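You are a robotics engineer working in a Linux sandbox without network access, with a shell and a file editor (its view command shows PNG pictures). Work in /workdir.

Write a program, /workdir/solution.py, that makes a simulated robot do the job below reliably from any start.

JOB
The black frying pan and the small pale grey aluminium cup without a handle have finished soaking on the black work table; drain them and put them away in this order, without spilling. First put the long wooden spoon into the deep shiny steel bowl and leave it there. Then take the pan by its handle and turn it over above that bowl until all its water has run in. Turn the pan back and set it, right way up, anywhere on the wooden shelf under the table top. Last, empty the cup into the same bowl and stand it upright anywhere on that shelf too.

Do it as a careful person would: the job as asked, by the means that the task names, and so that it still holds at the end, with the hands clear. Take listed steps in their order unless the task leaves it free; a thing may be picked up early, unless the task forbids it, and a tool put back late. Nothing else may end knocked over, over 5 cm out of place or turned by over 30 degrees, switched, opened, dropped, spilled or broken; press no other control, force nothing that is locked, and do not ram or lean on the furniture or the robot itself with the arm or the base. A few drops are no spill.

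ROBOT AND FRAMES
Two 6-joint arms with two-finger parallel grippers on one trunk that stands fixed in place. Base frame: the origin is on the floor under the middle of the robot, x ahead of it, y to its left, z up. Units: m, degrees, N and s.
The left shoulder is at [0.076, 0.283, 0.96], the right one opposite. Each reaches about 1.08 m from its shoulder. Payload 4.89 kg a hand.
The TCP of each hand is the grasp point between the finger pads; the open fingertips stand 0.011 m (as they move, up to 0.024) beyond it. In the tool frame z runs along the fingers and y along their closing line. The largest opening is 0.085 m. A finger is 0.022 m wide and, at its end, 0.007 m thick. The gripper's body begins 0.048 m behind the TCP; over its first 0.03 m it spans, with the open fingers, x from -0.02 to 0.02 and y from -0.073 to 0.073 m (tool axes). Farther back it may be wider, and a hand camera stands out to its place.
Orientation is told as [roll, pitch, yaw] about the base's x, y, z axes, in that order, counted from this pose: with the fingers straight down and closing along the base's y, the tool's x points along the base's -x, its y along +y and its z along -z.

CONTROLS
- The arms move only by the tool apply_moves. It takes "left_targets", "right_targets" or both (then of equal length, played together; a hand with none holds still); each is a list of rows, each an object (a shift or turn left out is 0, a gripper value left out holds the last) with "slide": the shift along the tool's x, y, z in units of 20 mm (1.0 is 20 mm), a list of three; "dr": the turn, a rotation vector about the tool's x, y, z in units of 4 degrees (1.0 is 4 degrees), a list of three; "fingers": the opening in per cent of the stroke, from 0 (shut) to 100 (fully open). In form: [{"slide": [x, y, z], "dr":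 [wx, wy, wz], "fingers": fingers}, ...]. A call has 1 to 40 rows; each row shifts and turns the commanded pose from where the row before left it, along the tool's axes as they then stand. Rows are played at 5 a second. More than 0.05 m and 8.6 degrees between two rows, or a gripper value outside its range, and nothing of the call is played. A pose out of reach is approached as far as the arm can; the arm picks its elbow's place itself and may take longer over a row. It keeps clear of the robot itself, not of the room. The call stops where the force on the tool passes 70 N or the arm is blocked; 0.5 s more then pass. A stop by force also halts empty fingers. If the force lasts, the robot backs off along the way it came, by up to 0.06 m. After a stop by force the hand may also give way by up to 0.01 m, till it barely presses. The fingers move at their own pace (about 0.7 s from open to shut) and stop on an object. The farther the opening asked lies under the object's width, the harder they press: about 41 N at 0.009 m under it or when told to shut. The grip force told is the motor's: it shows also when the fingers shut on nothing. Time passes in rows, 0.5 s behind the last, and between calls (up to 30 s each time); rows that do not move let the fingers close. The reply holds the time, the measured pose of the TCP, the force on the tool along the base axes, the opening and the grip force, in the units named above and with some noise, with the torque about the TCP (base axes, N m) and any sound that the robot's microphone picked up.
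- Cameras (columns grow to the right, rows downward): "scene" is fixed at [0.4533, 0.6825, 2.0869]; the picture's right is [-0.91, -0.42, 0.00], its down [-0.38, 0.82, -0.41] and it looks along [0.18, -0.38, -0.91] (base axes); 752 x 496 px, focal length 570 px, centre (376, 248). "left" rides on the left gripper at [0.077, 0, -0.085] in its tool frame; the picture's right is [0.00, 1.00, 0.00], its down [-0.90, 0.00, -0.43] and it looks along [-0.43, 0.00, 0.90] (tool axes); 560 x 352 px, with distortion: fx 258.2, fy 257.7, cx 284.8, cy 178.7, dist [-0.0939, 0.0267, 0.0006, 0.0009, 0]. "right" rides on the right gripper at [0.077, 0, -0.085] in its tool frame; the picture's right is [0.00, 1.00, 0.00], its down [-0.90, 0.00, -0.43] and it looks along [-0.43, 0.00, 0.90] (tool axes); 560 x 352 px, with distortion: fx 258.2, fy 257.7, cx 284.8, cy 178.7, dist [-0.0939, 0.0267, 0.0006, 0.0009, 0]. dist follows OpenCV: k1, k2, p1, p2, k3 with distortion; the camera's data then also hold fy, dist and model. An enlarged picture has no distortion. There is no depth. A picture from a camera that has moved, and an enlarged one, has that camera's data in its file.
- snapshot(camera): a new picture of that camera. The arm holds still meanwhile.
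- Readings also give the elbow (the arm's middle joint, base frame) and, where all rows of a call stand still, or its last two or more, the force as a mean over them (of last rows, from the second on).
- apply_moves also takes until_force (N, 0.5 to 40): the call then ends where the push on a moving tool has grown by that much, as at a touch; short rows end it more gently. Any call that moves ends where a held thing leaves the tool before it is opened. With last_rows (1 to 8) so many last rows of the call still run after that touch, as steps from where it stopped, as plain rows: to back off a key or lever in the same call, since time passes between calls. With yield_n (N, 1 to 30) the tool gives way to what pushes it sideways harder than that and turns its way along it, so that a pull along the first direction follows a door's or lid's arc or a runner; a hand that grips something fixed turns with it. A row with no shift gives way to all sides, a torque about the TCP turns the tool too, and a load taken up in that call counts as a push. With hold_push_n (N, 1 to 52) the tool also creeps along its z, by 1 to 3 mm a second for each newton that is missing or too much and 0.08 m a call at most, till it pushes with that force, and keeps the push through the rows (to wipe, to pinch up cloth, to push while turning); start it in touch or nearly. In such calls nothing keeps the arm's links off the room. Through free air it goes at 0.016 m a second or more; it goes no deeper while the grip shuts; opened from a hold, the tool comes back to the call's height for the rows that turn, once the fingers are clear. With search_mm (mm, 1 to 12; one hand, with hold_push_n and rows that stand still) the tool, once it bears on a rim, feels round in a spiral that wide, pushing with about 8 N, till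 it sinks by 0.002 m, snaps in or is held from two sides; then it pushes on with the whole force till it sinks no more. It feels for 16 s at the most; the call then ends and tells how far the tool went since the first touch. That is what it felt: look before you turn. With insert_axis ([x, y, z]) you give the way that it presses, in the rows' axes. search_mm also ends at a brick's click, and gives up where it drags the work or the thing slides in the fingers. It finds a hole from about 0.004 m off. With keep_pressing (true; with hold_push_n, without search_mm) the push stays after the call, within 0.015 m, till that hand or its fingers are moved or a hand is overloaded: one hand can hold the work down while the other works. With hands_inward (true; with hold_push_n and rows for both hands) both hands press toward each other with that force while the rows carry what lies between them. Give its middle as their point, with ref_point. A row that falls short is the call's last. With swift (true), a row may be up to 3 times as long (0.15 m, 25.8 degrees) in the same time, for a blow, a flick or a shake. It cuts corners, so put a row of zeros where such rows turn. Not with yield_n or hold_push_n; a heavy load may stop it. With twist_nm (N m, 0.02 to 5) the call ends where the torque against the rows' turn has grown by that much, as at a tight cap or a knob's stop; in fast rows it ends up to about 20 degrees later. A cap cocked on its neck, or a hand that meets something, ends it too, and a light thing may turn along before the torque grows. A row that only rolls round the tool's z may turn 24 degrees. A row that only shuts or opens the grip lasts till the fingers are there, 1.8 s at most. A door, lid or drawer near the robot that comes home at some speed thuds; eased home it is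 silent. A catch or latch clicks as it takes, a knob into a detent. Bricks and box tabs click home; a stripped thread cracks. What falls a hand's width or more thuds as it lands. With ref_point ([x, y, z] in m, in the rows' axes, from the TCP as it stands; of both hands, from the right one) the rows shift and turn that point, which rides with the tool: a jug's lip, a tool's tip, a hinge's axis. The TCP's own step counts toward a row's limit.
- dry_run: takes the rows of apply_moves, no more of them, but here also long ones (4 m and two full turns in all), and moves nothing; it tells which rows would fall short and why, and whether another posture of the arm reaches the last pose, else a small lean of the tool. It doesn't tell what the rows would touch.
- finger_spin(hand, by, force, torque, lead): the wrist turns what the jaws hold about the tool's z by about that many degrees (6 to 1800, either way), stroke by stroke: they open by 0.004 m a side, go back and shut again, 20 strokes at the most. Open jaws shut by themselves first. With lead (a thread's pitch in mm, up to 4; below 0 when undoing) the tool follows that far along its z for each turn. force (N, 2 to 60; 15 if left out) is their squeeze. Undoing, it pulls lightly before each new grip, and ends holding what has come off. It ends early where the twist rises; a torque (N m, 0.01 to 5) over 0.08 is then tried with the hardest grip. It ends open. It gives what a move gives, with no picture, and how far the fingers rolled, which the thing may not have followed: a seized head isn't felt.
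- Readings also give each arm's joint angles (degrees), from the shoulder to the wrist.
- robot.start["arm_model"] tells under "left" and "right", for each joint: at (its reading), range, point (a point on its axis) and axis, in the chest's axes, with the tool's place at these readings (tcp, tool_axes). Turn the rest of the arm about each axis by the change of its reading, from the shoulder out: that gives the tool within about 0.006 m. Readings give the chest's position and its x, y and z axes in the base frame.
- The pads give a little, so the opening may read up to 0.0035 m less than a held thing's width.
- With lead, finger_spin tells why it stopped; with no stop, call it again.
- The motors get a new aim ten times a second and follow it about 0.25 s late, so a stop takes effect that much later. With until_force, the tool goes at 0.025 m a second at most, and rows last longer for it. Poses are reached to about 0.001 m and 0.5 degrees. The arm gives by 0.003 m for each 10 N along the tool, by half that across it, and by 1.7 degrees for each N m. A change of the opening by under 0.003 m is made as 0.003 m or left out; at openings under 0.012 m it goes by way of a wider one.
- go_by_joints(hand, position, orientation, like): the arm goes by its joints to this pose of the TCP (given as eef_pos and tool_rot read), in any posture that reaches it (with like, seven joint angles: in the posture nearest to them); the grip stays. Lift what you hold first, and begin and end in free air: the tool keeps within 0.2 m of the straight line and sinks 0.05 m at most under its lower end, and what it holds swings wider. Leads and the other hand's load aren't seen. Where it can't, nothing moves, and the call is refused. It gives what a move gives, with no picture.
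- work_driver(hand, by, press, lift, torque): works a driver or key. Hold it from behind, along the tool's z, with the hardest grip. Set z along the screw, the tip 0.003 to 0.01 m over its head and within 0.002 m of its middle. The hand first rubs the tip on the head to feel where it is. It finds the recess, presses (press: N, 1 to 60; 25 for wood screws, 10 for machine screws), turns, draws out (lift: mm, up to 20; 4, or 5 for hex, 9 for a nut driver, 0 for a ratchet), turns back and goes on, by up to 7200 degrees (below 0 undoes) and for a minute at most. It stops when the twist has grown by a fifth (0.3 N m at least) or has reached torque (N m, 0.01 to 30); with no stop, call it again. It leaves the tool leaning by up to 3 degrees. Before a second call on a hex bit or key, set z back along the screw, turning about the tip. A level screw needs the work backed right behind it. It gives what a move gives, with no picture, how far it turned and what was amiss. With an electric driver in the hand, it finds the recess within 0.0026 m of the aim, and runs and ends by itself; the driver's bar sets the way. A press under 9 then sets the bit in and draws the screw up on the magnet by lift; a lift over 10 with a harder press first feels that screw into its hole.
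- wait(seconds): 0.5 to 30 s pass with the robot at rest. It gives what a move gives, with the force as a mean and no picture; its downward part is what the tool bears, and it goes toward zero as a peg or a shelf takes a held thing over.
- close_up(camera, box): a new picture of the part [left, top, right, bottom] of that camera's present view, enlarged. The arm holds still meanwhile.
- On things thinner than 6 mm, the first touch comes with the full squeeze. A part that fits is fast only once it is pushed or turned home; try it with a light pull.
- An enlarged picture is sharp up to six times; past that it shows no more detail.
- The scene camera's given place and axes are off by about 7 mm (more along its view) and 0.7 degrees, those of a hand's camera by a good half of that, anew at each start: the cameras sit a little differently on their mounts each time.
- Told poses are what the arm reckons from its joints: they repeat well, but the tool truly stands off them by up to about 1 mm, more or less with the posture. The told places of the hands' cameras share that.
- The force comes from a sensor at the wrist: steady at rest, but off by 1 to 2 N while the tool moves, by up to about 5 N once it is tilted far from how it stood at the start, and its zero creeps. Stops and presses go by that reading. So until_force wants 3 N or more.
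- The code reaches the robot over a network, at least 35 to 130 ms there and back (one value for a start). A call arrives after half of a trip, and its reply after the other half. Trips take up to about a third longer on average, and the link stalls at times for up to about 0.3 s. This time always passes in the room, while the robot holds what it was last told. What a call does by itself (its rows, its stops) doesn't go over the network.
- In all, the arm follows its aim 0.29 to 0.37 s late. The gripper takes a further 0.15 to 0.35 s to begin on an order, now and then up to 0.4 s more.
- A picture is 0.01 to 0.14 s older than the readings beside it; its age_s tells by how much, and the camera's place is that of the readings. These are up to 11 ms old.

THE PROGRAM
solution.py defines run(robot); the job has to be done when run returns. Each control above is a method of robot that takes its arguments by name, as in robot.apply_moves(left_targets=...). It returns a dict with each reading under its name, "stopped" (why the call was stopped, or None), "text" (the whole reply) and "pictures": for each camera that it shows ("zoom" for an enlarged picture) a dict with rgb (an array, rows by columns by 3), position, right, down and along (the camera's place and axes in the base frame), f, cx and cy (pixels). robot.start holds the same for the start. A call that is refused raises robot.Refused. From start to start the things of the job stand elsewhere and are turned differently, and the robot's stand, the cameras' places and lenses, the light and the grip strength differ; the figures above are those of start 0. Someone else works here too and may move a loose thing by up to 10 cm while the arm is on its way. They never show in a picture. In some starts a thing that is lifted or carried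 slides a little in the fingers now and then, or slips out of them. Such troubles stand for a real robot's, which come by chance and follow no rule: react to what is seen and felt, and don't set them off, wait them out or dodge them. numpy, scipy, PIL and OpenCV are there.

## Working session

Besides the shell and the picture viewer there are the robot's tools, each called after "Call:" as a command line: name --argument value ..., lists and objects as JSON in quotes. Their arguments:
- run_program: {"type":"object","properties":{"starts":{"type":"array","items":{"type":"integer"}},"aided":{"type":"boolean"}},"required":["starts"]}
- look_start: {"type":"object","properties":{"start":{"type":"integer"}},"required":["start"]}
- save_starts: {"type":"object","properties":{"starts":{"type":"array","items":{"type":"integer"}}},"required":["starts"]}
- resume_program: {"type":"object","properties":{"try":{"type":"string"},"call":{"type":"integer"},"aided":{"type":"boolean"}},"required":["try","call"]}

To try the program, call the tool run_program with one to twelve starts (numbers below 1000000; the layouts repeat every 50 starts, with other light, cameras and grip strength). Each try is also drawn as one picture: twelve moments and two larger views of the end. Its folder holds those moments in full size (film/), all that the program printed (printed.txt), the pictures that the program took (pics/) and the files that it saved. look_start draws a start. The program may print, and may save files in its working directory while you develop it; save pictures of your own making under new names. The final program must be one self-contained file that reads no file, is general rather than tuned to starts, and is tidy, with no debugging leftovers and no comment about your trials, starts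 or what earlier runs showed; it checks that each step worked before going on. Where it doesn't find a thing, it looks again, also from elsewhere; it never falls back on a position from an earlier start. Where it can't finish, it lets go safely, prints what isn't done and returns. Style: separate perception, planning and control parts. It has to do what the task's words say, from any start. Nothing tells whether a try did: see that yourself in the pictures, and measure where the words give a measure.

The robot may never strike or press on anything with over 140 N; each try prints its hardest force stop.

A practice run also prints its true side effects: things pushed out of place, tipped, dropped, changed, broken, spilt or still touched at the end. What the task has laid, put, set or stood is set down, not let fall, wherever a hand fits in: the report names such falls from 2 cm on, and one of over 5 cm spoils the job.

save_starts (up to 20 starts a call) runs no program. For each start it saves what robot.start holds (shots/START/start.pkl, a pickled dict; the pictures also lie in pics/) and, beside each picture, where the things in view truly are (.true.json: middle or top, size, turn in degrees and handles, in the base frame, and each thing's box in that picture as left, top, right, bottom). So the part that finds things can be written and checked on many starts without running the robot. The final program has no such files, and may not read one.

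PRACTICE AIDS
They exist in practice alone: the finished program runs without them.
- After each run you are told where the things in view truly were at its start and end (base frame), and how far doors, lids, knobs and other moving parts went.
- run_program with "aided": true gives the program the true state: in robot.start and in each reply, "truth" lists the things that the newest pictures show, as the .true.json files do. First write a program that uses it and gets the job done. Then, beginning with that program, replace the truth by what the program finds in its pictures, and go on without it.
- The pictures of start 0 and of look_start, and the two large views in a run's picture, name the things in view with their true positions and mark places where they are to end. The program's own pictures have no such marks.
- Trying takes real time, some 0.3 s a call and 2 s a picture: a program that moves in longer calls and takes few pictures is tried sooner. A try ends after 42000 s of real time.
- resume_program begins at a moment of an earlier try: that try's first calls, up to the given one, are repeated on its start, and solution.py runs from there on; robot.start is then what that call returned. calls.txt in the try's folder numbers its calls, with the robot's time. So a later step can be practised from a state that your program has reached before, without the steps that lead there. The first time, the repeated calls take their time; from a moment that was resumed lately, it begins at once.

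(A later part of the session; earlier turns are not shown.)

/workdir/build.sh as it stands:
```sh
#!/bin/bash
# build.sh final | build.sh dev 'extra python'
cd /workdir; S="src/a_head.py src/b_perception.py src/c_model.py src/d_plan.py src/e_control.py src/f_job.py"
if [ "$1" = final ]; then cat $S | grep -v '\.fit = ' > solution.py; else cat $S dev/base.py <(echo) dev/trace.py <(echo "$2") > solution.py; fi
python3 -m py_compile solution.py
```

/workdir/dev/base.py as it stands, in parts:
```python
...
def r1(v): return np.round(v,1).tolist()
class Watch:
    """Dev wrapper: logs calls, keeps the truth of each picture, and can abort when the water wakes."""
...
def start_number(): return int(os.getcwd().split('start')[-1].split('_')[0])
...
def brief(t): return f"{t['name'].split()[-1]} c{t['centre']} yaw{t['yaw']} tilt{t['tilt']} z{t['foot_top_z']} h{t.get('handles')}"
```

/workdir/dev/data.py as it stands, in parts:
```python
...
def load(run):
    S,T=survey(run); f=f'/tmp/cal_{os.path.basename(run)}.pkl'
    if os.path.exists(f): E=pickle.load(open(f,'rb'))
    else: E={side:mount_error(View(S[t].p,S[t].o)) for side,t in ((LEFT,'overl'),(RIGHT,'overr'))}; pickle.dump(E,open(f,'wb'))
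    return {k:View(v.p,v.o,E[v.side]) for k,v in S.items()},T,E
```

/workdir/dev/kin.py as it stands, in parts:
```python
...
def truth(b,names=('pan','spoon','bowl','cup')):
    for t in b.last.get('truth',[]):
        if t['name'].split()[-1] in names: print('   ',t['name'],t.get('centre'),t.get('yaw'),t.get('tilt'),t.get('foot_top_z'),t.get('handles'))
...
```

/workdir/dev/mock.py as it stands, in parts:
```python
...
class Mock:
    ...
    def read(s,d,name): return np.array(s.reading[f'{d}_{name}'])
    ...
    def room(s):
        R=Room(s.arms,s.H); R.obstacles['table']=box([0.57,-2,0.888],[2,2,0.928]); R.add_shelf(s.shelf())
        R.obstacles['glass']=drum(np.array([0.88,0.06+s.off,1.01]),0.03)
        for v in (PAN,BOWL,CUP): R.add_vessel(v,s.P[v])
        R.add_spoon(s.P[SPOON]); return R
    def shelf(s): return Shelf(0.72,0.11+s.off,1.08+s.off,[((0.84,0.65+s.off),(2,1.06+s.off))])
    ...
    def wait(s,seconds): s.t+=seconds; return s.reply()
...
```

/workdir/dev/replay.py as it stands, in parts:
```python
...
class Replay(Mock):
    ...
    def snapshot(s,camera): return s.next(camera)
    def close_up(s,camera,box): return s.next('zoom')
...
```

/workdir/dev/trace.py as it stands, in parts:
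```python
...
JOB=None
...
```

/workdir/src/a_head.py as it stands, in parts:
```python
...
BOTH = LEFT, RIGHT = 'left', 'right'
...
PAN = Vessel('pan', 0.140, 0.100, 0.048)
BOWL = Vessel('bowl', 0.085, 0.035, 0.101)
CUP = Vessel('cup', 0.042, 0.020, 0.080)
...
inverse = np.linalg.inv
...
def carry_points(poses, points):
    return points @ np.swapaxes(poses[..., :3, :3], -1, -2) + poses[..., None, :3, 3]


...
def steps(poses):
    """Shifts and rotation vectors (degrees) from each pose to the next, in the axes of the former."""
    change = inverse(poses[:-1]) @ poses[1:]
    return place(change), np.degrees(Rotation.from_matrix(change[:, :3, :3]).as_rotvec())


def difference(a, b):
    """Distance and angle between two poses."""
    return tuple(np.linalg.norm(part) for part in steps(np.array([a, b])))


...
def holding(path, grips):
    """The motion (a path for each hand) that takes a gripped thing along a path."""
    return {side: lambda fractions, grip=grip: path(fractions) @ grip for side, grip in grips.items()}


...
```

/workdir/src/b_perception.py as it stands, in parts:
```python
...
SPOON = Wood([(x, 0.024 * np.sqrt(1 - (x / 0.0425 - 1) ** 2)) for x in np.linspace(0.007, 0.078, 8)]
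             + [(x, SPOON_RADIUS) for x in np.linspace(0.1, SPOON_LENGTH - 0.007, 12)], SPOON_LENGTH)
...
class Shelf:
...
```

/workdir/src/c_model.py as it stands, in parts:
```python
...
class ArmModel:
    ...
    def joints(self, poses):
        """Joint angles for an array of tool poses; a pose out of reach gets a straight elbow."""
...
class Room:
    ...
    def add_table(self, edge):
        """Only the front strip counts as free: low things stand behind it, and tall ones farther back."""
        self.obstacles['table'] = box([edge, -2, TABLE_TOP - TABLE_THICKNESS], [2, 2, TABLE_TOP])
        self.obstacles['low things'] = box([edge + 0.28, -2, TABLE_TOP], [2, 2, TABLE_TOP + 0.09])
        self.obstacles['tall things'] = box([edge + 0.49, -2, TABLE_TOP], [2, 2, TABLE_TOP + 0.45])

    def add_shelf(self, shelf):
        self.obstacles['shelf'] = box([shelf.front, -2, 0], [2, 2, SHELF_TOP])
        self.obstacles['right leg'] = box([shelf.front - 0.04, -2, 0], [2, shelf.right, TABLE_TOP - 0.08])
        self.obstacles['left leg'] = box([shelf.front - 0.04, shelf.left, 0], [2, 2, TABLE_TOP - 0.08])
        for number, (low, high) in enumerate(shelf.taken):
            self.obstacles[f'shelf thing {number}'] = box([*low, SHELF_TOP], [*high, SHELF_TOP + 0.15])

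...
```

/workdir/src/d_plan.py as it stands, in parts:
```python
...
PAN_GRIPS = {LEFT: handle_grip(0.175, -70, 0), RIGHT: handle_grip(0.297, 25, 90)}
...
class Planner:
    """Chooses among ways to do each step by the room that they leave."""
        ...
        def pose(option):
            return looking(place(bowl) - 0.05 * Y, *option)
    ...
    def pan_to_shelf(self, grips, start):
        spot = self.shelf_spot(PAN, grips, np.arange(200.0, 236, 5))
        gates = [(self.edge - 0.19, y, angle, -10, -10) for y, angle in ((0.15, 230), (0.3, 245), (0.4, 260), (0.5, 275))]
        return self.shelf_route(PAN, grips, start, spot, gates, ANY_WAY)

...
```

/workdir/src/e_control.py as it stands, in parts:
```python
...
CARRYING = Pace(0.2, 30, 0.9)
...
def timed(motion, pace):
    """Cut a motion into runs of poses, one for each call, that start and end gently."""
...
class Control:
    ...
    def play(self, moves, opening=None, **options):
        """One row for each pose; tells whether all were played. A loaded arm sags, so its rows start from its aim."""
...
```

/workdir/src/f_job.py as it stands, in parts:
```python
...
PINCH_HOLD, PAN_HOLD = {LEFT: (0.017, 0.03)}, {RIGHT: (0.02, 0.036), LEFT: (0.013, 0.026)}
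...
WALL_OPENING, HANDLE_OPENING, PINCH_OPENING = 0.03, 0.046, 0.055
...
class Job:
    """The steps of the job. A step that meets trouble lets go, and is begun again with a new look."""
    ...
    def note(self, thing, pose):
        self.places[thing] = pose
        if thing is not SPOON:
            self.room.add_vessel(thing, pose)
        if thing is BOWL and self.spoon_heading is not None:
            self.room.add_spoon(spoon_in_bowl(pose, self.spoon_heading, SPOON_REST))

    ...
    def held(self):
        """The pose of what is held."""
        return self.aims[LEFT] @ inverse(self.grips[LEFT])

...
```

```bash
cd /workdir; cat dev/base.py dev/trace.py dev/x9.py dev/replay.py; cat dev/mock.py
```

```text
import os, time, pickle, sys, json
from types import SimpleNamespace as NS
np.set_printoptions(suppress=True, precision=3, linewidth=200)
class Woke(BaseException): pass
def r1(v): return np.round(v,1).tolist()
class Watch:
    """Dev wrapper: logs calls, keeps the truth of each picture, and can abort when the water wakes."""
    def __init__(s, robot, guard=True):
        s.r=robot; s.start=dict(robot.start); s.Refused=robot.Refused; s.t=robot.start['t']; s.guard=guard; s.n=0; s.truth={}; s.verbose=False; s.awake=False; s.note(robot.start); s.t0=time.time()
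        if 'arm_model' not in s.start: s.start['arm_model']=pickle.load(open('/workdir/shots/0/start.pkl','rb'))['arm_model']
    def note(s,rep):
        for t in rep.get('truth',[]): s.truth[t['name'].split()[-1]]=t
    def __getattr__(s,name):
        def call(**kw):
            t0=time.time(); rep=getattr(s.r,name)(**kw); real=time.time()-t0; s.n+=1; s.note(rep)
            if 'pictures' in rep and rep['pictures'] and 'truth' in rep:
                open('truth.jsonl','a').write(json.dumps({'n':s.n,'cam':list(rep['pictures']),'truth':rep['truth']})+'\n')
            if 't' in rep and name not in('snapshot','close_up'):
                sim=rep['t']-s.t; s.t=rep['t']; s.last=rep
                slow=real>25+9*sim
                if s.verbose or rep.get('stopped') or (slow and not s.awake):
                    print(f'  #{s.n} {name[:5]} t={s.t:.1f} real={real:.0f}/{sim:.1f}',*[f"| {d[0]} F{r1(rep[d+'_wrist_force'])} T{np.round(rep[d+'_wrist_torque'],2).tolist()} o{rep[d+'_opening']*1000:.1f}" for d in (s.verbose or ('left',))],rep.get('stopped') or '',flush=True)
                s.awake=slow
                if slow and s.guard: raise Woke()
            return rep
        return call
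def start_number(): return int(os.getcwd().split('start')[-1].split('_')[0])
def true_pose(t):
    n=t['name'].split()[-1]; c=np.array(t['centre'])
    if n=='pan':
        h=np.array(t['handles'][0]); a=np.degrees(np.arctan2(h[1]-c[1],h[0]-c[0])); return shift(c[0],c[1],t['foot_top_z'][0]+0.048)@turn(Z,a)@shift(-0.088)
    if n=='spoon':
        h=np.array(t['handles'][0]); a=np.degrees(np.arctan2(h[1]-c[1],h[0]-c[0])); d=h-c
        return shift(*c)@turn(Z,a)@turn(Y,-np.degrees(np.arctan2(d[2]+0.001,np.hypot(*d[:2]))))@shift(-0.1495,0,0.001)
    return shift(c[0],c[1],t['foot_top_z'][1])
def brief(t): return f"{t['name'].split()[-1]} c{t['centre']} yaw{t['yaw']} tilt{t['tilt']} z{t['foot_top_z']} h{t.get('handles')}"

# ---- dev: trace of the job against the truth (appended only in development builds)
STOP_AT=None; GUARD=False
_run=run; W=None
def dcorner(p,true):
    c=corner(p,heading(true))-corner(true,heading(true)); return f'{(c[:3]*1000).round(0).astype(int).tolist()} h{c[3]:.1f} p{c[4]:.1f} r{c[5]:.1f}'
def _wrap(name,show):
    f=globals()[name]
    def g(*a,**k):
        t=time.process_time(); r=f(*a,**k); print(f'   t={W.t:.0f} #{W.n}',name,show(r,*a),f'cpu{time.process_time()-t:.1f}',flush=True); return r
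    globals()[name]=g
def _cam(v): return 'scene' if not isinstance(v,HandView) else 'hand'
def _tv(r,views,V,guess,*a):
    t=W.truth.get(V.name); e=''
    if r is not None and t: e=dcorner(r,true_pose(t))
    return f"{V.name} {[_cam(v) for v in views]} d{np.linalg.norm(views[0].eye-place(guess)):.2f} fit{find_vessel.fit:.2f} {'NONE' if r is None else place(r)} {e}"
_wrap('find_vessel',_tv)
_wrap('fit_spoon',lambda r,*a:f"fit{getattr(fit_spoon,'fit',0):.2f} "+('NONE' if r is None else dcorner(r,true_pose(W.truth['spoon'])) if 'spoon' in W.truth else str(corner(r))))
_wrap('cup_grip_now',lambda r,*a:f'{cup_grip_now.fit[0]:.2f} {(cup_grip_now.fit[1]*[1000,1000,1]).round(0)}')
_wrap('aim_error',lambda r,*a:f'{aim_error.fit[0]:.2f} {aim_error.fit[1]}')
_wrap('find_shelf',lambda r,*a:r and f'{r.front:.3f} {r.right:.3f} {r.left:.3f} {np.round(r.taken,2).tolist()}')
def _method(cls,name,show=None):
    f=getattr(cls,name)
    def g(s,*a,**k):
        if name==STOP_AT: print('STOP at',name,W.n,'real',round(time.time()-W.t0)); raise Woke()
        t=time.process_time(); r=f(s,*a,**k)
        if show: print(f'   t={W.t:.0f} #{W.n}',name,show(s,r,*a),flush=True)
        elif time.process_time()-t>2: print('   cpu',name,round(time.process_time()-t,1))
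        return r
    setattr(cls,name,g)
def _state(s,r,*a):
    C=s.control; out=[f"{d[0]} F{r1(C.read(d,'wrist_force'))} o{C.read(d,'opening')*1000:.1f} g{C.read(d,'grasp_force'):.0f}" for d in C.loaded]
    n=getattr(s.load,'name','spoon')
    if 'truth' in W.start and C.loaded and LOOK:
        W.truth.pop(n,None); W.snapshot(camera=C.loaded[0]); t=W.truth.get(n)
        if t and n!='spoon':
            ref=np.array([[0.088,0,-0.005],[0.247,0,0.016]]) if n=='pan' else np.array([[0,0,-0.04]])
            out.append(f"in hand {((carry_points(inverse(s.held()),np.array([t['centre'],*t.get('handles',[])]))-ref)*1000).round(0).astype(int).tolist()} tilt{t['tilt']} foot{t['foot_top_z'][0]}")
    return ' | '.join(out)
LOOK=True
JOB=None
_init=Job.__init__
def _ji(s,robot):
    global JOB; _init(s,robot); JOB=s
Job.__init__=_ji
_play=Control.play
def _pl(s,moves,*a,**k):
    r=_play(s,moves,*a,**k)
    for d in moves:
        e=difference(s.aims[d],s.pose(d))
        if e[0]>0.015 or e[1]>5:
            print('SHORT',d,np.round(e,3),[l for l in s.reading['text'].split('\n') if not l.startswith(('left_','right_','chest','t:'))]); P=JOB.planner
            i=np.argmin(np.abs(moves[d]-s.pose(d)).sum((1,2))); M=P.room.margins({d:moves[d]})
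            print('  row',i,len(moves[d]),[s.read(x,'joint angles').tolist() for x in BOTH],P.arms[d].joints(moves[d])[i:i+3].round(0).tolist(),{k[1]:v[i:i+3].round(3).tolist() for k,v in M.items() if v[i:i+3].min()<0.1},flush=True)
    return r
Control.play=_pl
def run(robot):
    global W
    W=Watch(robot,GUARD)
    for n in ('take','carry','pour'): _method(Job,n,_state)
    for n in ('survey_shelf','put_spoon_into_bowl','turn_pan','lift_pan','drain_pan','drain_and_shelve_pan','fetch_cup','lift_cup','drain_cup','set_down'): _method(Job,n,lambda s,r,*a:'done')
    for n in ('pan_pour','cup_pour'): _method(Planner,n,lambda s,r,*a:f'{r.lip} {r.first} {r.last} {r.tilt}')
    for n in ('transit','route','spoon_place','pan_slide','shelf_spot'): _method(Planner,n)
    try: _run(W)
    except Woke: print('ENDED')
    print('real',round(time.time()-W.t0),'sim',round(W.t))
GUARD=True; K=start_number(); _run2=run
def txt(r): return [l for l in r['text'].split('\n') if not l.startswith(('left_','right_','chest','t:'))]
def rows_of(start,poses): return [{'slide':(a/0.02).tolist(),'dr':(b/4).tolist()} for a,b in zip(*steps(np.concatenate([[start],poses])))]
if K==79:
    _ft=Control.feel_towards
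    def ft(s,goals,force):
        if len(goals)==2:
            print('pre',[(np.round(difference(s.aims[d],s.pose(d)),4),s.read(d,'joint angles')) for d in BOTH])
            print('dry',txt(s.robot.dry_run(**{d+'_targets':rows_of(s.pose(d),sampled(straight(s.aims[d],goals[d]),10)[1:]) for d in goals})))
        r=_ft(s,goals,force)
        if len(goals)==2: print(s.reading['text']); raise Woke()
        return r
    Control.feel_towards=ft
    _ps=Planner.pan_slide
    def ps(s,places):
        g,p=_ps(s,places); print('slide goal',corner(p([1])[0]),'edge',s.edge); return g,p
    Planner.pan_slide=ps
if K==60:
    _tk=Job.take
    def tk(s,thing,*a):
        if thing is PAN: W.verbose=('left',)
        return _tk(s,thing,*a)
    Job.take=tk; STOP_AT='lift_pan'
def run(robot):
    global W
    if K<100: return _run2(robot)
    W=Watch(robot,False); J=Job(W); J.survey(); J.survey_shelf(); P=J.planner; C=J.control
    J.spoon_heading=50; J.note(BOWL,J.places[BOWL]); pour=P.pan_pour(PAN_GRIPS,J.places[BOWL])
    start=moved(pour.poses(J.places[BOWL],[0])[0],0.04*Z); J.set_wrist(True)
    for d,g in PAN_GRIPS.items(): J.fly(d,start@g@shift(z=-0.07),0.03)
    C.go({d:start@g for d,g in PAN_GRIPS.items()},CAREFUL)
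    path=P.pan_to_shelf(PAN_GRIPS,start); poses=sampled(path,40)[1:]
    t=time.time(); r=W.dry_run(**{d+'_targets':rows_of(C.pose(d),poses@g) for d,g in PAN_GRIPS.items()}); print('dry',time.time()-t,{k:v for k,v in r.items() if k not in('text','pictures','truth')},r['text'])
    for part in np.array_split(np.arange(100),20):
        moves={d:sampled(path,100)[part]@g for d,g in PAN_GRIPS.items()}; t=W.t
        C.play(moves); print(part[-1],f'{W.t-t:.1f}',corner(sampled(path,100)[part[-1]],240).round(2),*[f"{d[0]} {difference(C.aims[d],C.pose(d))[0]*1000:.0f}mm {difference(C.aims[d],C.pose(d))[1]:.1f} {C.read(d,'joint angles').round().astype(int).tolist()}" for d in BOTH],txt(C.reading)[:3])
        if max(difference(C.aims[d],C.pose(d))[0] for d in BOTH)>0.02: break
"""Replays a run's pictures through the real perception with the kinematic mock: gives the plans of that run."""
import sys; a=sys.argv[1:]; __name__='x'
exec(open('/workdir/dev/mock.py').read().split('def visible(views')[0])
from PIL import Image
def pic(path):
    j=json.load(open(path[:-4]+'.json')); j={k:(np.array(v) if isinstance(v,list) else v) for k,v in j.items()}
    j['rgb']=np.array(Image.open(path).convert('RGB')); return j
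class Stop(BaseException): pass
class Replay(Mock):
    def __init__(s,run):
        k=int(run.split('start')[-1]); super().__init__(k%50,'n'); s.files=[f for f in sorted(glob.glob(run+'/pics/*.png')) if '/000_' not in f]
        s.start=dict(s.start); s.start['pictures']={c:pic(f'{run}/pics/000_{c}.png') for c in('scene','left','right')}
    def next(s,name):
        f=s.files.pop(0); assert name in f,(name,f); s.n+=1; return {'pictures':{name:pic(f)}}
    def snapshot(s,camera): return s.next(camera)
    def close_up(s,camera,box): return s.next('zoom')
def pairs(P,moves):
    L={}; J={}
    for d in BOTH:
        J[d]=P.arms[d].joints(moves[d]); L[d]=P.arms[d].links(J[d],moves[d])
    R={(x,y):sphere_gap(L[LEFT][x],L[RIGHT][y]) for x in L[LEFT] for y in L[RIGHT]}
    for k,v in R.items():
        if v.min()<0.08 and k!=('hand','hand'): print('  L',k[0],'R',k[1],(v*1000).round().astype(int))
    for k,v in P.room.margins(moves).items():
        if v.min()<0.06 and k[1] in('joints','itself','stand'): print('  ',k,(v*1000).round().astype(int))
    return J
_f=Planner.pan_to_shelf
def f(s,grips,start):
    r=_f(s,grips,start); runs=timed(holding(r,grips),CARRYING); print([len(x[LEFT]) for x in runs],'edge',s.edge,s.shelf.front,s.shelf.right)
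    moves={d:np.concatenate([x[d] for x in runs])[1::2] for d in BOTH}; J=pairs(s,moves)
    if len(a)==1: print(np.c_[[corner(p@inverse(grips[LEFT]),240) for p in moves[LEFT]]*np.array([1000,1000,1000,1,1,1]),J[LEFT],J[RIGHT]].round().astype(int))
    print('fastest joint/row',[np.abs(np.diff(J[d],axis=0)).max(0).round(0)/2 for d in BOTH])
    pickle.dump((s.edge,s.shelf.__dict__,runs,start),open('/tmp/route_%s.pkl'%r_.split('start')[-1],'wb'))
    raise Stop
Planner.pan_to_shelf=f
for r_ in a:
    print(r_); M=Replay(r_)
    try: run(M)
    except Stop: pass
"""Kinematic stand-in for the robot: tests planning and recovery logic offline. usage: mock.py mode k..."""
import pickle,time,json,glob,sys,io,contextlib,traceback
for f in ('a_head','b_perception','c_model','d_plan','e_control','f_job'): exec(compile(open(f'/workdir/src/{f}.py').read(),f,'exec'))
np.set_printoptions(suppress=True,precision=3,linewidth=220)
def layout(k):
    T={}
    for f in glob.glob(f'/workdir/shots/{k}/pics/*.true.json'):
        for t in json.load(open(f))['things']: T[t['name'].split()[-1]]=t
    return T
class Refused(Exception): pass
class Mock:
    Refused=Refused
    def __init__(s,seed,mode):
        s.rng=rng=np.random.default_rng(seed); k=seed%40; s.mode=mode
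        s.start=pickle.load(open(f'/workdir/shots/{k}/start.pkl','rb')); T=layout(k)
        s.off=off=round((T.get('pan') or T['spoon'])['centre'][1]-0.5,1)
        b,c=np.array(T['bowl']['centre'][:2]),np.array(T['cup']['centre'][:2])
        if 'o' in mode: s.off=off=rng.choice([-0.2,-0.1,0.1,0.2,0.3])
        if 'r' in mode:
            while 1:
                b=np.array([rng.uniform(0.64,0.82),off+rng.uniform(0.11,0.25)]); c=np.array([rng.uniform(0.61,0.81),off+rng.uniform(-0.19,0.24)])
                if np.linalg.norm(b-c)>0.145 and np.linalg.norm(b-(0.73,0.5+off))>0.25: break
        s.P={PAN:shift(0.73,0.5+off,0.976),BOWL:shift(*b,1.029),CUP:shift(*c,1.008),SPOON:shift(0.731,0.35+off,0.985)@turn(Z,90)}
        s.desc=f'off{off} b{b-(0,off)} c{c-(0,off)}'
        s.reading=s.start; s.H={d:Control.pose(s,d) for d in BOTH}; s.arms={d:ArmModel(s.start,d) for d in BOTH}
        s.o={d:STROKE for d in BOTH}; s.grip={}; s.t=0; s.n=0; s.log=[]; s.worst={}; s.poured=[]; s.inbowl=False; s.cpu=time.process_time()
        s.move=s.slip=None
        if 'm' in mode: s.move=[[BOWL,BOWL,CUP,PAN,SPOON][rng.integers(5)],rng.uniform(0.15,0.35),rng.integers(3),False]
        if 's' in mode: s.slip=([SPOON,CUP,PAN][rng.integers(3)],rng.uniform(0.01,0.05))
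        if s.slip and s.slip[0] is SPOON: s.slip=(SPOON,rng.uniform(0.01,0.25))
    def read(s,d,name): return np.array(s.reading[f'{d}_{name}'])
    def say(s,*a): s.log.append(f'#{s.n} '+' '.join(map(str,a)))
    def reply(s,stopped=None):
        s.n+=1; r={'stopped':stopped,'t':s.t}; th=s.thing()
        for d in BOTH:
            up=th is PAN and place(s.P[PAN])[2]>0.98
            r.update({f'{d}_eef_pos':place(s.H[d]).copy(),f'{d}_tool_rot':Rotation.from_matrix((s.H[d]@FINGERS_DOWN)[:3,:3]).as_euler('xyz',degrees=True),
              f'{d}_opening':s.o[d],f'{d}_grasp_force':40 if d in s.grip or s.o[d]==0 else 0,f'{d}_wrist_force':[0,0,-5*up],f'{d}_joint angles':np.insert(s.arms[d].joints(s.H[d][None])[0],2,0)})
        return r
    def thing(s): return next((g[0] for g in s.grip.values()),None)
    def room(s):
        R=Room(s.arms,s.H); R.obstacles['table']=box([0.57,-2,0.888],[2,2,0.928]); R.add_shelf(s.shelf())
        R.obstacles['glass']=drum(np.array([0.88,0.06+s.off,1.01]),0.03)
        for v in (PAN,BOWL,CUP): R.add_vessel(v,s.P[v])
        R.add_spoon(s.P[SPOON]); return R
    def shelf(s): return Shelf(0.72,0.11+s.off,1.08+s.off,[((0.84,0.65+s.off),(2,1.06+s.off))])
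    def centre(s,th): return place(s.P[th]@shift(0.15 if th is SPOON else 0))
    def disturb(s):
        if not s.move: return
        th,dist,count,near=s.move
        pts=[place(h) for h in s.H.values()]+([s.centre(s.thing())] if s.thing() not in(None,th) else [])
        now=min(np.linalg.norm(p-s.centre(th)) for p in pts)<dist+(0.1 if th is PAN else 0)
        s.move[3]=now
        if not now or near or s.thing() is th or s.centre(th)[2]<0.9 or (th is SPOON and s.inbowl): return
        s.move[2]-=1
        if count>(2 if th is BOWL else 1 if th is PAN else 0)*0 and th in(BOWL,PAN): return
        for _ in range(200):
            a=s.rng.uniform(0,6.28); d=s.rng.uniform(0.04,0.1)*np.array([np.cos(a),np.sin(a),0]); c=s.centre(th)+d
            if th is SPOON:
                if np.linalg.norm(d)>0.06: continue
            elif not(0.57+th.foot_radius+0.01<c[0]<0.89-th.radius*0.8) or any(np.linalg.norm((c-s.centre(v))[:2])<v.radius+th.radius+0.01 for v in(PAN,BOWL,CUP) if v is not th and s.centre(v)[2]>0.9): continue
            s.P[th]=moved(s.P[th],d)
            if (th is BOWL and s.inbowl) or (th is PAN and not s.inbowl and s.thing() is None): s.P[SPOON]=moved(s.P[SPOON],d)
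            s.say('MOVED',getattr(th,'name','spoon'),d,'dist',round(dist,2)); break
        s.move=None
    def drop(s,th):
        p=s.P[th]
        if th is SPOON:
            tip=place(p)-place(s.P[BOWL]); s.inbowl=np.hypot(*tip[:2])<0.06 and tip[2]<-0.05
            if s.inbowl: s.P[th]=spoon_in_bowl(s.P[BOWL],heading(p),41.5)
            else:
                c=s.centre(th); s.P[th]=shift(*c[:2],0.985 if np.linalg.norm((c-s.centre(PAN))[:2])<0.1 else 0.936)@turn(Z,heading(p))@shift(-0.15)
        else:
            q=standing(th,p); s.P[th]=q
            if abs(place(p)[2]-place(q)[2])>0.01: s.say('fell',th.name,round(place(p)[2]-place(q)[2],3))
    def fingers(s,d,o):
        if o>0:
            th=s.grip.pop(d,(None,))[0]; s.o[d]=o
            if th is not None and not s.grip: s.drop(th)
            return
        s.o[d]=0.0
        for th in (SPOON,PAN,CUP):
            q=inverse(s.P[th])@s.H[d]; x,y,z=place(q); w=None
            if th is SPOON and 0.09<x<0.29 and np.hypot(y,z)<0.024: w=0.011
            if th is PAN and 0.16<x<0.32 and np.linalg.norm(place(q)-handle_point(x))<0.016: w=0.03 if x>0.25 else 0.024 if q[2,2]<-0.7 else 0.0195
            if th is CUP and -0.06<z<0: w=0.076 if np.hypot(x,y)<0.015 else 0.002 if abs(np.hypot(x,y)-0.04)<0.012 else None
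            if w: s.o[d]=w; s.grip[d]=(th,q)
    def apply_moves(s,until_force=None,**kw):
        rows={k.split('_')[0]:v for k,v in kw.items()}; n=len(next(iter(rows.values()))); assert 0<n<=40 and all(len(r)==n for r in rows.values())
        s.t+=0.5
        for r in sum(rows.values(),[]):
            if np.linalg.norm(r.get('slide',0))*0.02>0.05 or np.linalg.norm(r.get('dr',0))*4>8.6: s.say('REFUSED'); raise Refused('row too long')
        for i in range(n):
            s.t+=0.2
            for d in rows:
                r=rows[d][i]
                if 'fingers' in r: s.fingers(d,r['fingers']/100*STROKE)
                new=s.H[d]@shift(*np.array(r.get('slide',[0,0,0]))*0.02)@spin(np.radians(np.array(r.get('dr',[0,0,0]))*4))
                J=s.arms[d].joints(np.array([s.H[d],new])); L=s.arms[d].limits
                if difference(s.arms[d].tool_poses(J)[1],new)[0]>0.003 or np.any(J[1]<L[:,0]) or np.any(J[1]>L[:,1]) or np.abs(J[1]-J[0]).max()>35:
                    s.say('UNREACHABLE',d,place(new),J.round(0).tolist()); return s.reply()
                s.H[d]=new
            th=s.thing(); load=None; name=getattr(th,'name','spoon')
            if th is not None:
                d=next(iter(s.grip)); s.P[th]=s.H[d]@inverse(s.grip[d][1]); p=s.P[th]
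                load=carry_points(p[None],np.outer(np.linspace(0,0.3,8),X) if th is SPOON else outline(th))
                if th is not SPOON and p[2,2]<np.cos(np.radians(25)) and th not in s.poured:
                    rim=carry_points(p,ring(th.radius,0,180)); miss=np.linalg.norm((rim[rim[:,2].argmin()]-place(s.P[BOWL]))[:2]); s.poured.append(th)
                    if miss>0.035: s.say('SPILT',name,round(miss,3))
                if s.slip and th is s.slip[0] and s.centre(th)[2]-(0.985 if th is SPOON else 0.928+th.height)>s.slip[1]:
                    s.say('SLIP',name); s.slip=None
                    for d in s.grip: s.o[d]=0.0
                    s.grip={}; s.drop(th); return s.reply('the held thing left the tool')
                floor=0.936 if th is SPOON else 0.928 if place(p)[2]>0.9 else 0.425
                if th is SPOON and not np.linalg.norm((place(p)-place(s.P[BOWL]))[:2])<0.07 and abs(p[2,0])<0.2: floor=0.985
                if until_force and load[0,:,2].min()<floor+0.001: return s.reply('force')
            if 'slide' in next(iter(rows.values()))[i]:
                M=s.room().margins({d:s.H[d][None] for d in rows},load,(name,) if th else (),('table','shelf')+(('bowl',) if th is not PAN or s.P[PAN][2,2]<0.99 else ())+(('pan',) if th is SPOON else ()))
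                for key,v in M.items():
                    if key[1] in('joints',): continue
                    near={'pan':PAN,'cup':CUP,'spoon':SPOON}.get(key[1])
                    if key[0]!='load' and near and abs(s.o[key[0]])>0.02 and min(np.linalg.norm(place(s.H[key[0]])-q) for q in carry_points(s.P[near],np.array([[0.18,0,0],[0.3,0,0.03]] if near is PAN else [[0.135,0,0]] if near is SPOON else [[0,0,-0.02]])))<(0.085 if near is CUP else 0.05): continue
                    if key==(LEFT,'pan') and (th is SPOON or not s.inbowl) or key==(LEFT,'bowl') and (th is SPOON or s.inbowl and np.linalg.norm(place(s.H[LEFT])-s.centre(SPOON))<0.08): continue
                    if v[0]<s.worst.get(key,(0.004,))[0]: s.worst[key]=(round(float(v[0]),3),s.n)
            s.disturb()
        return s.reply()
    def go_by_joints(s,hand,position,orientation,like):
        p=shift(*position); p[:3,:3]=Rotation.from_euler('xyz',orientation,degrees=True).as_matrix(); s.H[hand]=p@FINGERS_DOWN; s.arms[hand].flipped=like[5]<0; s.t+=12; return s.reply()
    def wait(s,seconds): s.t+=seconds; return s.reply()
    def snapshot(s,camera):
        c=s.H[camera]@CAMERA; s.n+=1; return {'pictures':{camera:{**s.start['pictures'][camera],'position':place(c),'right':c[:3,0],'down':c[:3,1],'along':c[:3,2]}}}
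    def close_up(s,camera,box): s.n+=1; return {'pictures':{'zoom':s.start['pictures'][SCENE]}}
def visible(views,pts,need=0.25): return max(look_up(v.free,v.pixels(pts[None])).mean() for v in views)>need
def noise(k): return shift(*M.rng.normal(0,k,2),0)
def find_vessel(views,v,guess,reach=0.13):
    p=M.P[v]
    if np.all(np.abs(place(p)-place(guess))<np.r_[np.ones(2)*reach+0.01,0.012]) and visible(views,carry_points(p,ring(v.radius))): return noise(0.001)@(p if v is PAN else shift(*place(p)))
def spoon_seen(views): return visible(views,carry_points(M.P[SPOON],np.outer(np.linspace(0,0.3,20),X)))
def find_lying_spoon(views,middle,reach): return M.P[SPOON] if not M.inbowl and spoon_seen(views) and np.all(np.abs(M.centre(SPOON)[:2]-middle[:2])<reach) else None
def fit_spoon(views,g): return M.P[SPOON] if spoon_seen(views) and difference(g[0],M.P[SPOON])[0]<0.025 else None
def find_spoon_in_bowl(views,bowl): return M.P[SPOON] if M.inbowl and spoon_seen(views) and difference(bowl,M.P[BOWL])[0]<0.02 else None
def cup_grip_now(view,tool,grip): return grip
mount_error=lambda v:np.eye(4); aim_error=lambda v,p:np.eye(4); find_table_edge=lambda v:0.57+M.rng.uniform(-0.002,0.008); find_shelf=lambda v:M.shelf()
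_best=best
def best(what,options,margin,*a,**k):
    options=list(options)
    try: return _best(what,options,margin,*a,**k)
    except Trouble:
        o=max(options,key=margin); seen=[]; orig=Room.margins
        def m(s,*a,**k): r=orig(s,*a,**k); seen.append(r); return r
        Room.margins=m; v=margin(o); Room.margins=orig
        w=min(seen,key=least); key=min(w,key=lambda q:w[q].min()); M.say(f'noroom {what} {v:.3f}','/'.join(key),f'{w[key].min():.3f}@{w[key].argmin()}/{len(w[key])}'); raise
def go(arg):
    global M
    M=Mock(*arg); out=io.StringIO(); t=time.process_time()
    class O:
        def write(s,x):
            if x.strip() and not x.startswith('Done'): M.say(x.strip()[:70])
    try:
        with contextlib.redirect_stdout(O()): run(M)
    except Exception: M.say(traceback.format_exc()[-900:])
    ok=M.inbowl and M.poured==[PAN,CUP] and all(place(M.P[v])[2]<0.6 for v in(PAN,CUP)) and not any('SPILT' in l or 'Not done' in l for l in M.log)
    log=[l for i,l in enumerate(M.log) if l.split(' ',1)[1] not in [x.split(' ',1)[1] for x in M.log[:i]]]
    return ok,bool(log or M.worst),f"{arg[0]} {'ok' if ok else 'FAIL'} {M.desc} t{M.t:.0f} cpu{time.process_time()-t:.0f} {' '.join('/'.join(k)+str(v) for k,v in M.worst.items())} "+' | '.join(log[:9])
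if __name__=='__main__':
    from multiprocessing import Pool
    mode=sys.argv[1]; ks=sum([list(range(*map(int,a.split('-')))) if '-' in a else [int(a)] for a in sys.argv[2:]],[]); good=0
    with Pool(2) as p:
        for ok,note,text in p.imap(go,[(k,mode) for k in ks]):
            good+=ok
            if not ok or 'v' in mode or (note and 'q' not in mode): print(text,flush=True)
    print(good,'of',len(ks))
```

```bash
cd /workdir; ls runs | tail -20; cat runs/027_start53/printed.txt; sed -n 55,175p runs/027_start53/calls.txt | cut -c1-200
```

```text
025_start26
026_start16
026_start26
026_start32
026_start36
026_start39
027_start53
027_start60
027_start63
027_start71
027_start76
027_start79
027_start82
027_start83
027_start85
027_start87
028_start103
028_start121
028_start60
028_start79
Trouble: stopped in row 23 (right hand): the held thing left the tool; the commanded pose is now the measured one
Trouble: stopped in row 10 (right hand): the held thing left the tool; the commanded pose is now the measured one
Trouble: stopped in row 17 (right hand): the held thing left the tool; the commanded pose is now the measured one
Done: the spoon is in the bowl, and the pan and the cup stand drained on the shelf.
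55 129.7 s apply_moves
56 129.8 s close_up
57 137.3 s apply_moves
58 144.4 s apply_moves
59 144.5 s close_up
60 149.2 s apply_moves
61 149.4 s close_up
62 158.3 s apply_moves
63 167.1 s apply_moves
64 169.2 s apply_moves
65 171.3 s wait
66 177.3 s apply_moves
67 179.3 s apply_moves
68 187.8 s apply_moves
69 193.7 s apply_moves
70 199.7 s apply_moves
71 205.2 s apply_moves
72 207.5 s apply_moves
73 212.1 s apply_moves
74 219.1 s apply_moves
75 226.2 s apply_moves
76 229.4 s apply_moves
77 233.6 s apply_moves
78 234.8 s apply_moves
79 236.9 s apply_moves
80 239.5 s apply_moves
81 244.1 s apply_moves
82 247.6 s go_by_joints
83 252.0 s apply_moves
84 252.2 s snapshot
85 254.4 s apply_moves
86 254.6 s snapshot
87 254.8 s snapshot
88 255.1 s snapshot
89 257.1 s apply_moves
90 260.7 s go_by_joints
91 265.7 s apply_moves
92 270.2 s apply_moves
93 270.3 s close_up
94 274.9 s apply_moves
95 276.3 s apply_moves
96 277.7 s apply_moves
97 279.3 s apply_moves
98 283.5 s apply_moves
99 286.7 s apply_moves
100 286.8 s close_up
101 294.1 s apply_moves
102 301.1 s apply_moves
103 301.3 s close_up
104 305.8 s apply_moves
105 305.9 s close_up
106 314.9 s apply_moves
107 323.7 s apply_moves
108 325.7 s apply_moves
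109 327.8 s wait
110 333.8 s apply_moves
111 335.8 s apply_moves
112 342.7 s apply_moves
113 345.3 s apply_moves
114 347.3 s apply_moves
115 351.7 s apply_moves
116 358.8 s apply_moves
117 365.8 s apply_moves
118 369.0 s apply_moves
119 373.2 s apply_moves
120 374.4 s apply_moves
121 376.9 s apply_moves
122 379.5 s apply_moves
123 384.6 s apply_moves
124 388.1 s go_by_joints
125 392.6 s apply_moves
126 393.0 s snapshot
127 395.2 s apply_moves
128 395.4 s snapshot
129 395.7 s snapshot
130 396.0 s snapshot
131 398.1 s apply_moves
132 401.6 s go_by_joints
133 406.4 s apply_moves
134 410.8 s apply_moves
135 410.9 s close_up
136 415.5 s apply_moves
137 417.0 s apply_moves
138 418.4 s apply_moves
139 420.8 s apply_moves
140 425.4 s apply_moves
141 428.8 s apply_moves
142 430.1 s apply_moves
143 432.6 s apply_moves
144 435.4 s apply_moves
145 440.2 s apply_moves
146 443.8 s go_by_joints
147 448.2 s apply_moves
148 448.4 s snapshot
149 450.7 s apply_moves
150 450.8 s snapshot
151 451.1 s snapshot
152 451.3 s snapshot
153 453.4 s apply_moves
154 456.9 s go_by_joints
155 461.8 s apply_moves
156 466.3 s apply_moves
157 466.4 s close_up
158 471.0 s apply_moves
159 472.4 s apply_moves
160 474.0 s apply_moves
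161 475.8 s apply_moves
162 480.0 s apply_moves
163 483.0 s apply_moves
164 483.2 s close_up
165 490.6 s apply_moves
166 497.9 s apply_moves
167 498.0 s close_up
168 502.7 s apply_moves
169 502.9 s close_up
170 511.8 s apply_moves
171 520.6 s apply_moves
172 522.6 s apply_moves
173 524.8 s wait
174 530.8 s apply_moves
175 532.8 s apply_moves
```

```bash
cd /workdir; cat runs/027_start71/printed.txt; sed -n 50,140p runs/027_start71/calls.txt | cut -c1-200; cat runs/028_start121/printed.txt | cut -c1-260 | tail -24
```

```text
Trouble: the left arm fell short of its goal
Trouble: stopped in row 29 (right hand): the held thing left the tool; the commanded pose is now the measured one
Trouble: the left arm fell short of its goal
Trouble: the pan is not to be seen
Trouble: the bowl is not to be seen
Not done: drain the pan and set it on the shelf; empty the cup and stand it on the shelf
50 106.4 s apply_moves
51 110.7 s apply_moves
52 110.7 s close_up
53 115.2 s apply_moves
54 116.5 s apply_moves
55 117.9 s apply_moves
56 119.4 s apply_moves
57 123.5 s apply_moves
58 126.5 s apply_moves
59 126.5 s close_up
60 133.3 s apply_moves
61 139.8 s apply_moves
62 139.9 s close_up
63 144.5 s apply_moves
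64 144.6 s close_up
65 153.4 s apply_moves
66 162.2 s apply_moves
67 163.3 s apply_moves
68 165.4 s wait
69 171.3 s apply_moves
70 173.5 s apply_moves
71 184.1 s apply_moves
72 192.2 s apply_moves
73 194.4 s apply_moves
74 198.9 s apply_moves
75 205.4 s apply_moves
76 212.0 s apply_moves
77 214.9 s apply_moves
78 219.1 s apply_moves
79 220.1 s apply_moves
80 221.6 s apply_moves
81 224.2 s apply_moves
82 228.6 s apply_moves
83 232.0 s go_by_joints
84 236.3 s apply_moves
85 236.4 s snapshot
86 238.6 s apply_moves
87 238.6 s snapshot
88 238.8 s snapshot
89 238.9 s snapshot
90 239.1 s close_up
91 241.1 s apply_moves
92 244.5 s go_by_joints
93 249.2 s apply_moves
94 253.5 s apply_moves
95 253.5 s close_up
96 258.1 s apply_moves
97 259.4 s apply_moves
98 260.8 s apply_moves
99 262.3 s apply_moves
100 266.5 s apply_moves
101 269.6 s apply_moves
102 269.6 s close_up
103 276.5 s apply_moves
104 283.0 s apply_moves
105 283.1 s close_up
106 287.7 s apply_moves
107 287.8 s close_up
108 296.6 s apply_moves
109 305.4 s apply_moves
110 306.6 s apply_moves
111 308.6 s wait
112 314.5 s apply_moves
113 316.7 s apply_moves
114 326.1 s apply_moves
115 333.4 s apply_moves
116 334.7 s apply_moves
117 336.2 s apply_moves
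118 339.4 s apply_moves
119 345.2 s apply_moves
120 348.7 s go_by_joints
121 351.0 s apply_moves
122 351.1 s snapshot
123 355.0 s apply_moves
124 355.1 s snapshot
125 359.2 s apply_moves
126 359.2 s snapshot
127 366.1 s apply_moves
128 366.1 s snapshot
129 369.4 s apply_moves
130 369.4 s snapshot
131 369.6 s close_up
   t=2 #3 aim_error 0.45 [ 0.179  0.467 -0.477 -0.   ] cpu0.2
   t=8 #5 find_vessel bowl ['hand'] d0.62 fit0.39 [0.668 0.229 1.029] [-4, -4, 0] h0.0 p0.0 r0.0 cpu0.1
   t=12 #7 find_shelf 0.714 0.115 1.075 [[[0.83, 0.65], [2.0, 1.06]]] cpu0.0
dry 6.372385501861572 {'stopped': None, 'every row is in reach': ''} every row is in reach
4 5.1 [  0.6    0.25   1.14 257.8   -3.63  -3.63] l 0mm 0.5 [38, 10, 0, 94, 2, -134, 112] r 0mm 0.2 [7, -1, 0, 102, 119, 43, -60] ["left joints allow a turn about the tool's z of: [280.0, -60.0]", "right joints allow a turn about the tool's z of: [230.0, -110.
9 1.7 [  0.48   0.38   1.13 266.95  -7.02  -7.03] l 1mm 0.5 [33, -6, 0, 109, -7, -137, 120] r 0mm 0.3 [24, 5, 0, 94, 120, 48, -51] ["left joints allow a turn about the tool's z of: [290.0, -50.0]", "right joints allow a turn about the tool's z of: [220.0, -120
14 1.7 [  0.41   0.47   1.1  272.65  -9.14  -9.16] l 1mm 0.5 [25, -19, 0, 120, -10, -134, 122] r 0mm 0.2 [34, 12, 0, 88, 121, 50, -46] ["left joints allow a turn about the tool's z of: [290.0, -50.0]", "right joints allow a turn about the tool's z of: [220.0, 
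19 1.7 [  0.38   0.5    1.06 274.9   -9.98 -10.02] l 1mm 0.3 [20, -24, 0, 128, -8, -130, 123] r 0mm 0.1 [38, 16, 0, 88, 125, 51, -44] ["left joints allow a turn about the tool's z of: [290.0, -50.0]", "right joints allow a turn about the tool's z of: [220.0, -
24 1.8 [  0.38   0.5    1.01 275.01 -10.04 -10.11] l 1mm 0.3 [19, -22, 0, 134, -1, -130, 122] r 0mm 0.2 [38, 18, 0, 92, 131, 51, -44] ["left joints allow a turn about the tool's z of: [290.0, -50.0]", "right joints allow a turn about the tool's z of: [220.0, -
29 1.7 [  0.38   0.5    0.97 275.32 -10.22 -10.32] l 1mm 0.2 [20, -18, 0, 138, 8, -130, 123] r 0mm 0.4 [38, 20, 0, 94, 135, 51, -45] ["left joints allow a turn about the tool's z of: [290.0, -50.0]", "right joints allow a turn about the tool's z of: [220.0, -1
34 1.7 [  0.38   0.5    0.93 275.89 -10.53 -10.69] l 1mm 0.4 [19, -12, 0, 141, 17, -130, 123] r 1mm 0.2 [37, 24, 0, 96, 139, 50, -46] ["left joints allow a turn about the tool's z of: [290.0, -50.0]", "right joints allow a turn about the tool's z of: [220.0, -
39 1.8 [  0.39   0.5    0.89 276.71 -10.99 -11.21] l 1mm 0.4 [18, -6, 0, 142, 23, -129, 124] r 1mm 0.2 [36, 27, 0, 96, 140, 50, -48] ["left joints allow a turn about the tool's z of: [300.0, -50.0]", "right joints allow a turn about the tool's z of: [220.0, -1
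44 1.7 [  0.41   0.49   0.86 276.15 -11.24 -11.53] l 1mm 0.3 [18, 2, 0, 142, 30, -129, 124] r 1mm 0.3 [35, 30, 0, 96, 142, 50, -49] ["left joints allow a turn about the tool's z of: [290.0, -50.0]", "right joints allow a turn about the tool's z of: [220.0, -12
49 1.7 [  0.44   0.47   0.83 271.63 -10.76 -11.1 ] l 1mm 0.2 [18, 10, 0, 142, 40, -125, 121] r 0mm 0.4 [33, 31, 0, 102, 152, 50, -45] ["left joints allow a turn about the tool's z of: [290.0, -50.0]", "right joints allow a turn about the tool's z of: [220.0, -
54 1.8 [  0.49   0.44   0.8  263.12  -9.54  -9.91] l 1mm 0.5 [18, 18, 0, 142, 51, -117, 116] r 0mm 0.4 [31, 32, 0, 111, 167, 53, -38] ["left joints allow a turn about the tool's z of: [290.0, -60.0]", "right joints allow a turn about the tool's z of: [210.0, -
59 1.7 [  0.55   0.39   0.77 250.63  -7.59  -7.97] l 1mm 0.3 [15, 27, 0, 143, 66, -104, 109] r 1mm 0.3 [30, 35, 0, 120, 190, 58, -26] ["left joints allow a turn about the tool's z of: [280.0, -60.0]", "right joints allow a turn about the tool's z of: [200.0, -
64 1.7 [  0.62   0.34   0.74 237.29  -5.39  -5.76] l 1mm 0.2 [9, 38, 0, 141, 77, -85, 104] r 0mm 0.3 [31, 42, 0, 124, 210, 68, -14] ["left joints allow a turn about the tool's z of: [270.0, -70.0]", "right joints allow a turn about the tool's z of: [190.0, -16
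69 1.8 [  0.67   0.31   0.71 227.39  -3.62  -3.95] l 1mm 0.2 [2, 47, 0, 136, 84, -69, 100] r 0mm 0.3 [35, 51, 0, 122, 221, 78, -5] ["left joints allow a turn about the tool's z of: [270.0, -70.0]", "right joints allow a turn about the tool's z of: [180.0, -170
74 1.7 [  0.7    0.29   0.67 220.94  -2.28  -2.56] l 1mm 0.2 [-3, 56, 0, 130, 88, -58, 98] r 1mm 0.4 [38, 59, 0, 116, 226, 86, 0] ["left joints allow a turn about the tool's z of: [270.0, -70.0]", "right joints allow a turn about the tool's z of: [170.0, -170.
79 1.7 [  0.73   0.3    0.63 217.94  -1.37  -1.57] l 0mm 0.3 [-7, 64, 0, 125, 91, -50, 97] r 1mm 0.1 [40, 67, 0, 108, 227, 91, 3] ["left joints allow a turn about the tool's z of: [270.0, -70.0]", "right joints allow a turn about the tool's z of: [170.0, -170.
84 1.8 [  0.75   0.31   0.59 216.9   -0.78  -0.89] l 1mm 0.2 [-10, 71, 0, 119, 93, -47, 97] r 1mm 0.2 [41, 73, 0, 101, 226, 93, 4] ["left joints allow a turn about the tool's z of: [270.0, -70.0]", "right joints allow a turn about the tool's z of: [170.0, -170
89 1.7 [  0.77   0.31   0.56 216.06  -0.35  -0.4 ] l 1mm 0.3 [-10, 76, 0, 112, 91, -46, 97] r 0mm 0.3 [40, 78, 0, 94, 225, 93, 3] ["left joints allow a turn about the tool's z of: [270.0, -70.0]", "right joints allow a turn about the tool's z of: [170.0, -170.
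94 1.7 [  0.8    0.3    0.53 215.43  -0.09  -0.1 ] l 0mm 0.5 [-9, 79, 0, 105, 88, -46, 97] r 1mm 0.2 [38, 82, 0, 90, 225, 92, 2] ["left joints allow a turn about the tool's z of: [270.0, -70.0]", "right joints allow a turn about the tool's z of: [170.0, -170.0
99 1.9 [  0.84   0.28   0.51 215.     0.     0.  ] l 1mm 0.1 [-5, 82, 0, 97, 83, -50, 98] r 0mm 0.2 [34, 85, 0, 86, 224, 89, -1] ["left joints allow a turn about the tool's z of: [270.0, -70.0]", "right joints allow a turn about the tool's z of: [170.0, -170.0
```

```bash
cd /workdir; cat > dev/mkstate.py <<'EOF'
"""Pickles the job's state at the start of the pan's shelf route of a final-build run."""
import sys; a=sys.argv[1:]; sys.argv=sys.argv[:1]
exec(open('/workdir/dev/replay.py').read().split('_f=Planner.pan_to_shelf')[0].replace('a=sys.argv[1:];',''))
_i=Job.__init__
def ji(s,r):
    global JOB; _i(s,r); JOB=s
Job.__init__=ji
def f(s,grips,start):
    J=JOB; d=lambda P:{getattr(k,'name','spoon'):v for k,v in P.items()}
    pickle.dump(dict(places=d(J.places),scene_places=d(J.scene_places),spoon_heading=J.spoon_heading,edge=s.edge,shelf=s.shelf.__dict__,errors=J.cameras.errors,scene=J.robot.start['pictures']['scene'],start=start,grips=grips),open('/workdir/dev/state_%s.pkl'%r_.split('start')[-1],'wb')); raise Stop
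Planner.pan_to_shelf=f
for r_ in a:
    M=Replay(r_)
    try: run(M)
    except Stop: print('ok',r_)
EOF
OMP_NUM_THREADS=1 python3 dev/mkstate.py runs/027_start71 runs/027_start53
cat > dev/resume.py <<'EOF'
def txt(r): return [l for l in r['text'].split('\n') if l.strip() and not l.startswith(('left_','right_','chest','t:','left joints allow','right joints allow'))]
def rows_of(start,poses): return [{'slide':(a/0.02).tolist(),'dr':(b/4).tolist()} for a,b in zip(*steps(np.concatenate([[start],poses])))]
def resumed(robot):
    global W
    W=Watch(robot,False); S=pickle.load(open(f'/workdir/dev/state_{start_number()}.pkl','rb')); N={'pan':PAN,'bowl':BOWL,'cup':CUP,'spoon':SPOON}
    W.start['pictures']={'scene':S['scene']}; J=Job(W); P=J.planner; C=J.control
    J.cameras.errors=S['errors']; J.spoon_heading=S['spoon_heading']; P.edge=S['edge']; P.shelf=Shelf(**S['shelf']); J.room.add_table(P.edge); J.room.add_shelf(P.shelf)
    for k,v in S['places'].items(): J.note(N[k],v)
    J.scene_places={N[k]:v for k,v in S['scene_places'].items()}
    P.arms[LEFT].flipped=True; C.loaded=BOTH; J.load=PAN; J.hold=PAN_HOLD; J.engaged={d:HANDLE_OPENING for d in BOTH}
    pan=C.aims[LEFT]@inverse(PAN_GRIPS[LEFT]); J.grips={d:inverse(pan)@C.aims[d] for d in BOTH}
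    return J,P,C
def state(J,look=True):
    C=J.control
    for d in BOTH: print('  ',d,'F',r1(C.read(d,'wrist_force')),'T',C.read(d,'wrist_torque').round(2).tolist(),f"o{C.read(d,'opening')*1000:.1f} g{C.read(d,'grasp_force'):.0f}",C.read(d,'joint angles').round().astype(int).tolist(),'off aim',np.round(difference(C.aims[d],C.pose(d)),4))
    if look:
        for d in BOTH: W.snapshot(camera=d)
        t=W.truth.get('pan')
        if t:
            print('  ',brief(t)); pts=np.array([t['centre'],*t['handles']])
            for d in BOTH: print('   in',d,((carry_points(PAN_GRIPS[d]@inverse(C.pose(d)),pts)-[[0.088,0,-0.005],[0.247,0,0.016]])*1000).round().astype(int).tolist())
EOF
cat > dev/x10.py <<'EOF'
def run(robot):
    print(robot.start['text']); J,P,C=resumed(robot); state(J)
    if start_number()==71:
        path=P.pan_to_shelf(J.grips,J.held()); runs=timed(holding(path,J.grips),CARRYING); print([len(x[LEFT]) for x in runs])
        for moves in runs:
            t=W.t; C.play(moves); print(W.t-t,txt(C.reading)); state(J)
            for d in BOTH:
                i=np.argmin(np.abs(moves[d]-C.pose(d)).sum((1,2))); print(d,'nearest row',i,P.arms[d].joints(moves[d])[[i,-1]].round().tolist())
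    else:
        C.wait(1); state(J,False)
    W.close_up(camera='scene',box=[200,150,600,420])
EOF
./build.sh dev "$(cat dev/resume.py dev/x10.py)"
```

```text
ok runs/027_start71
ok runs/027_start53
```

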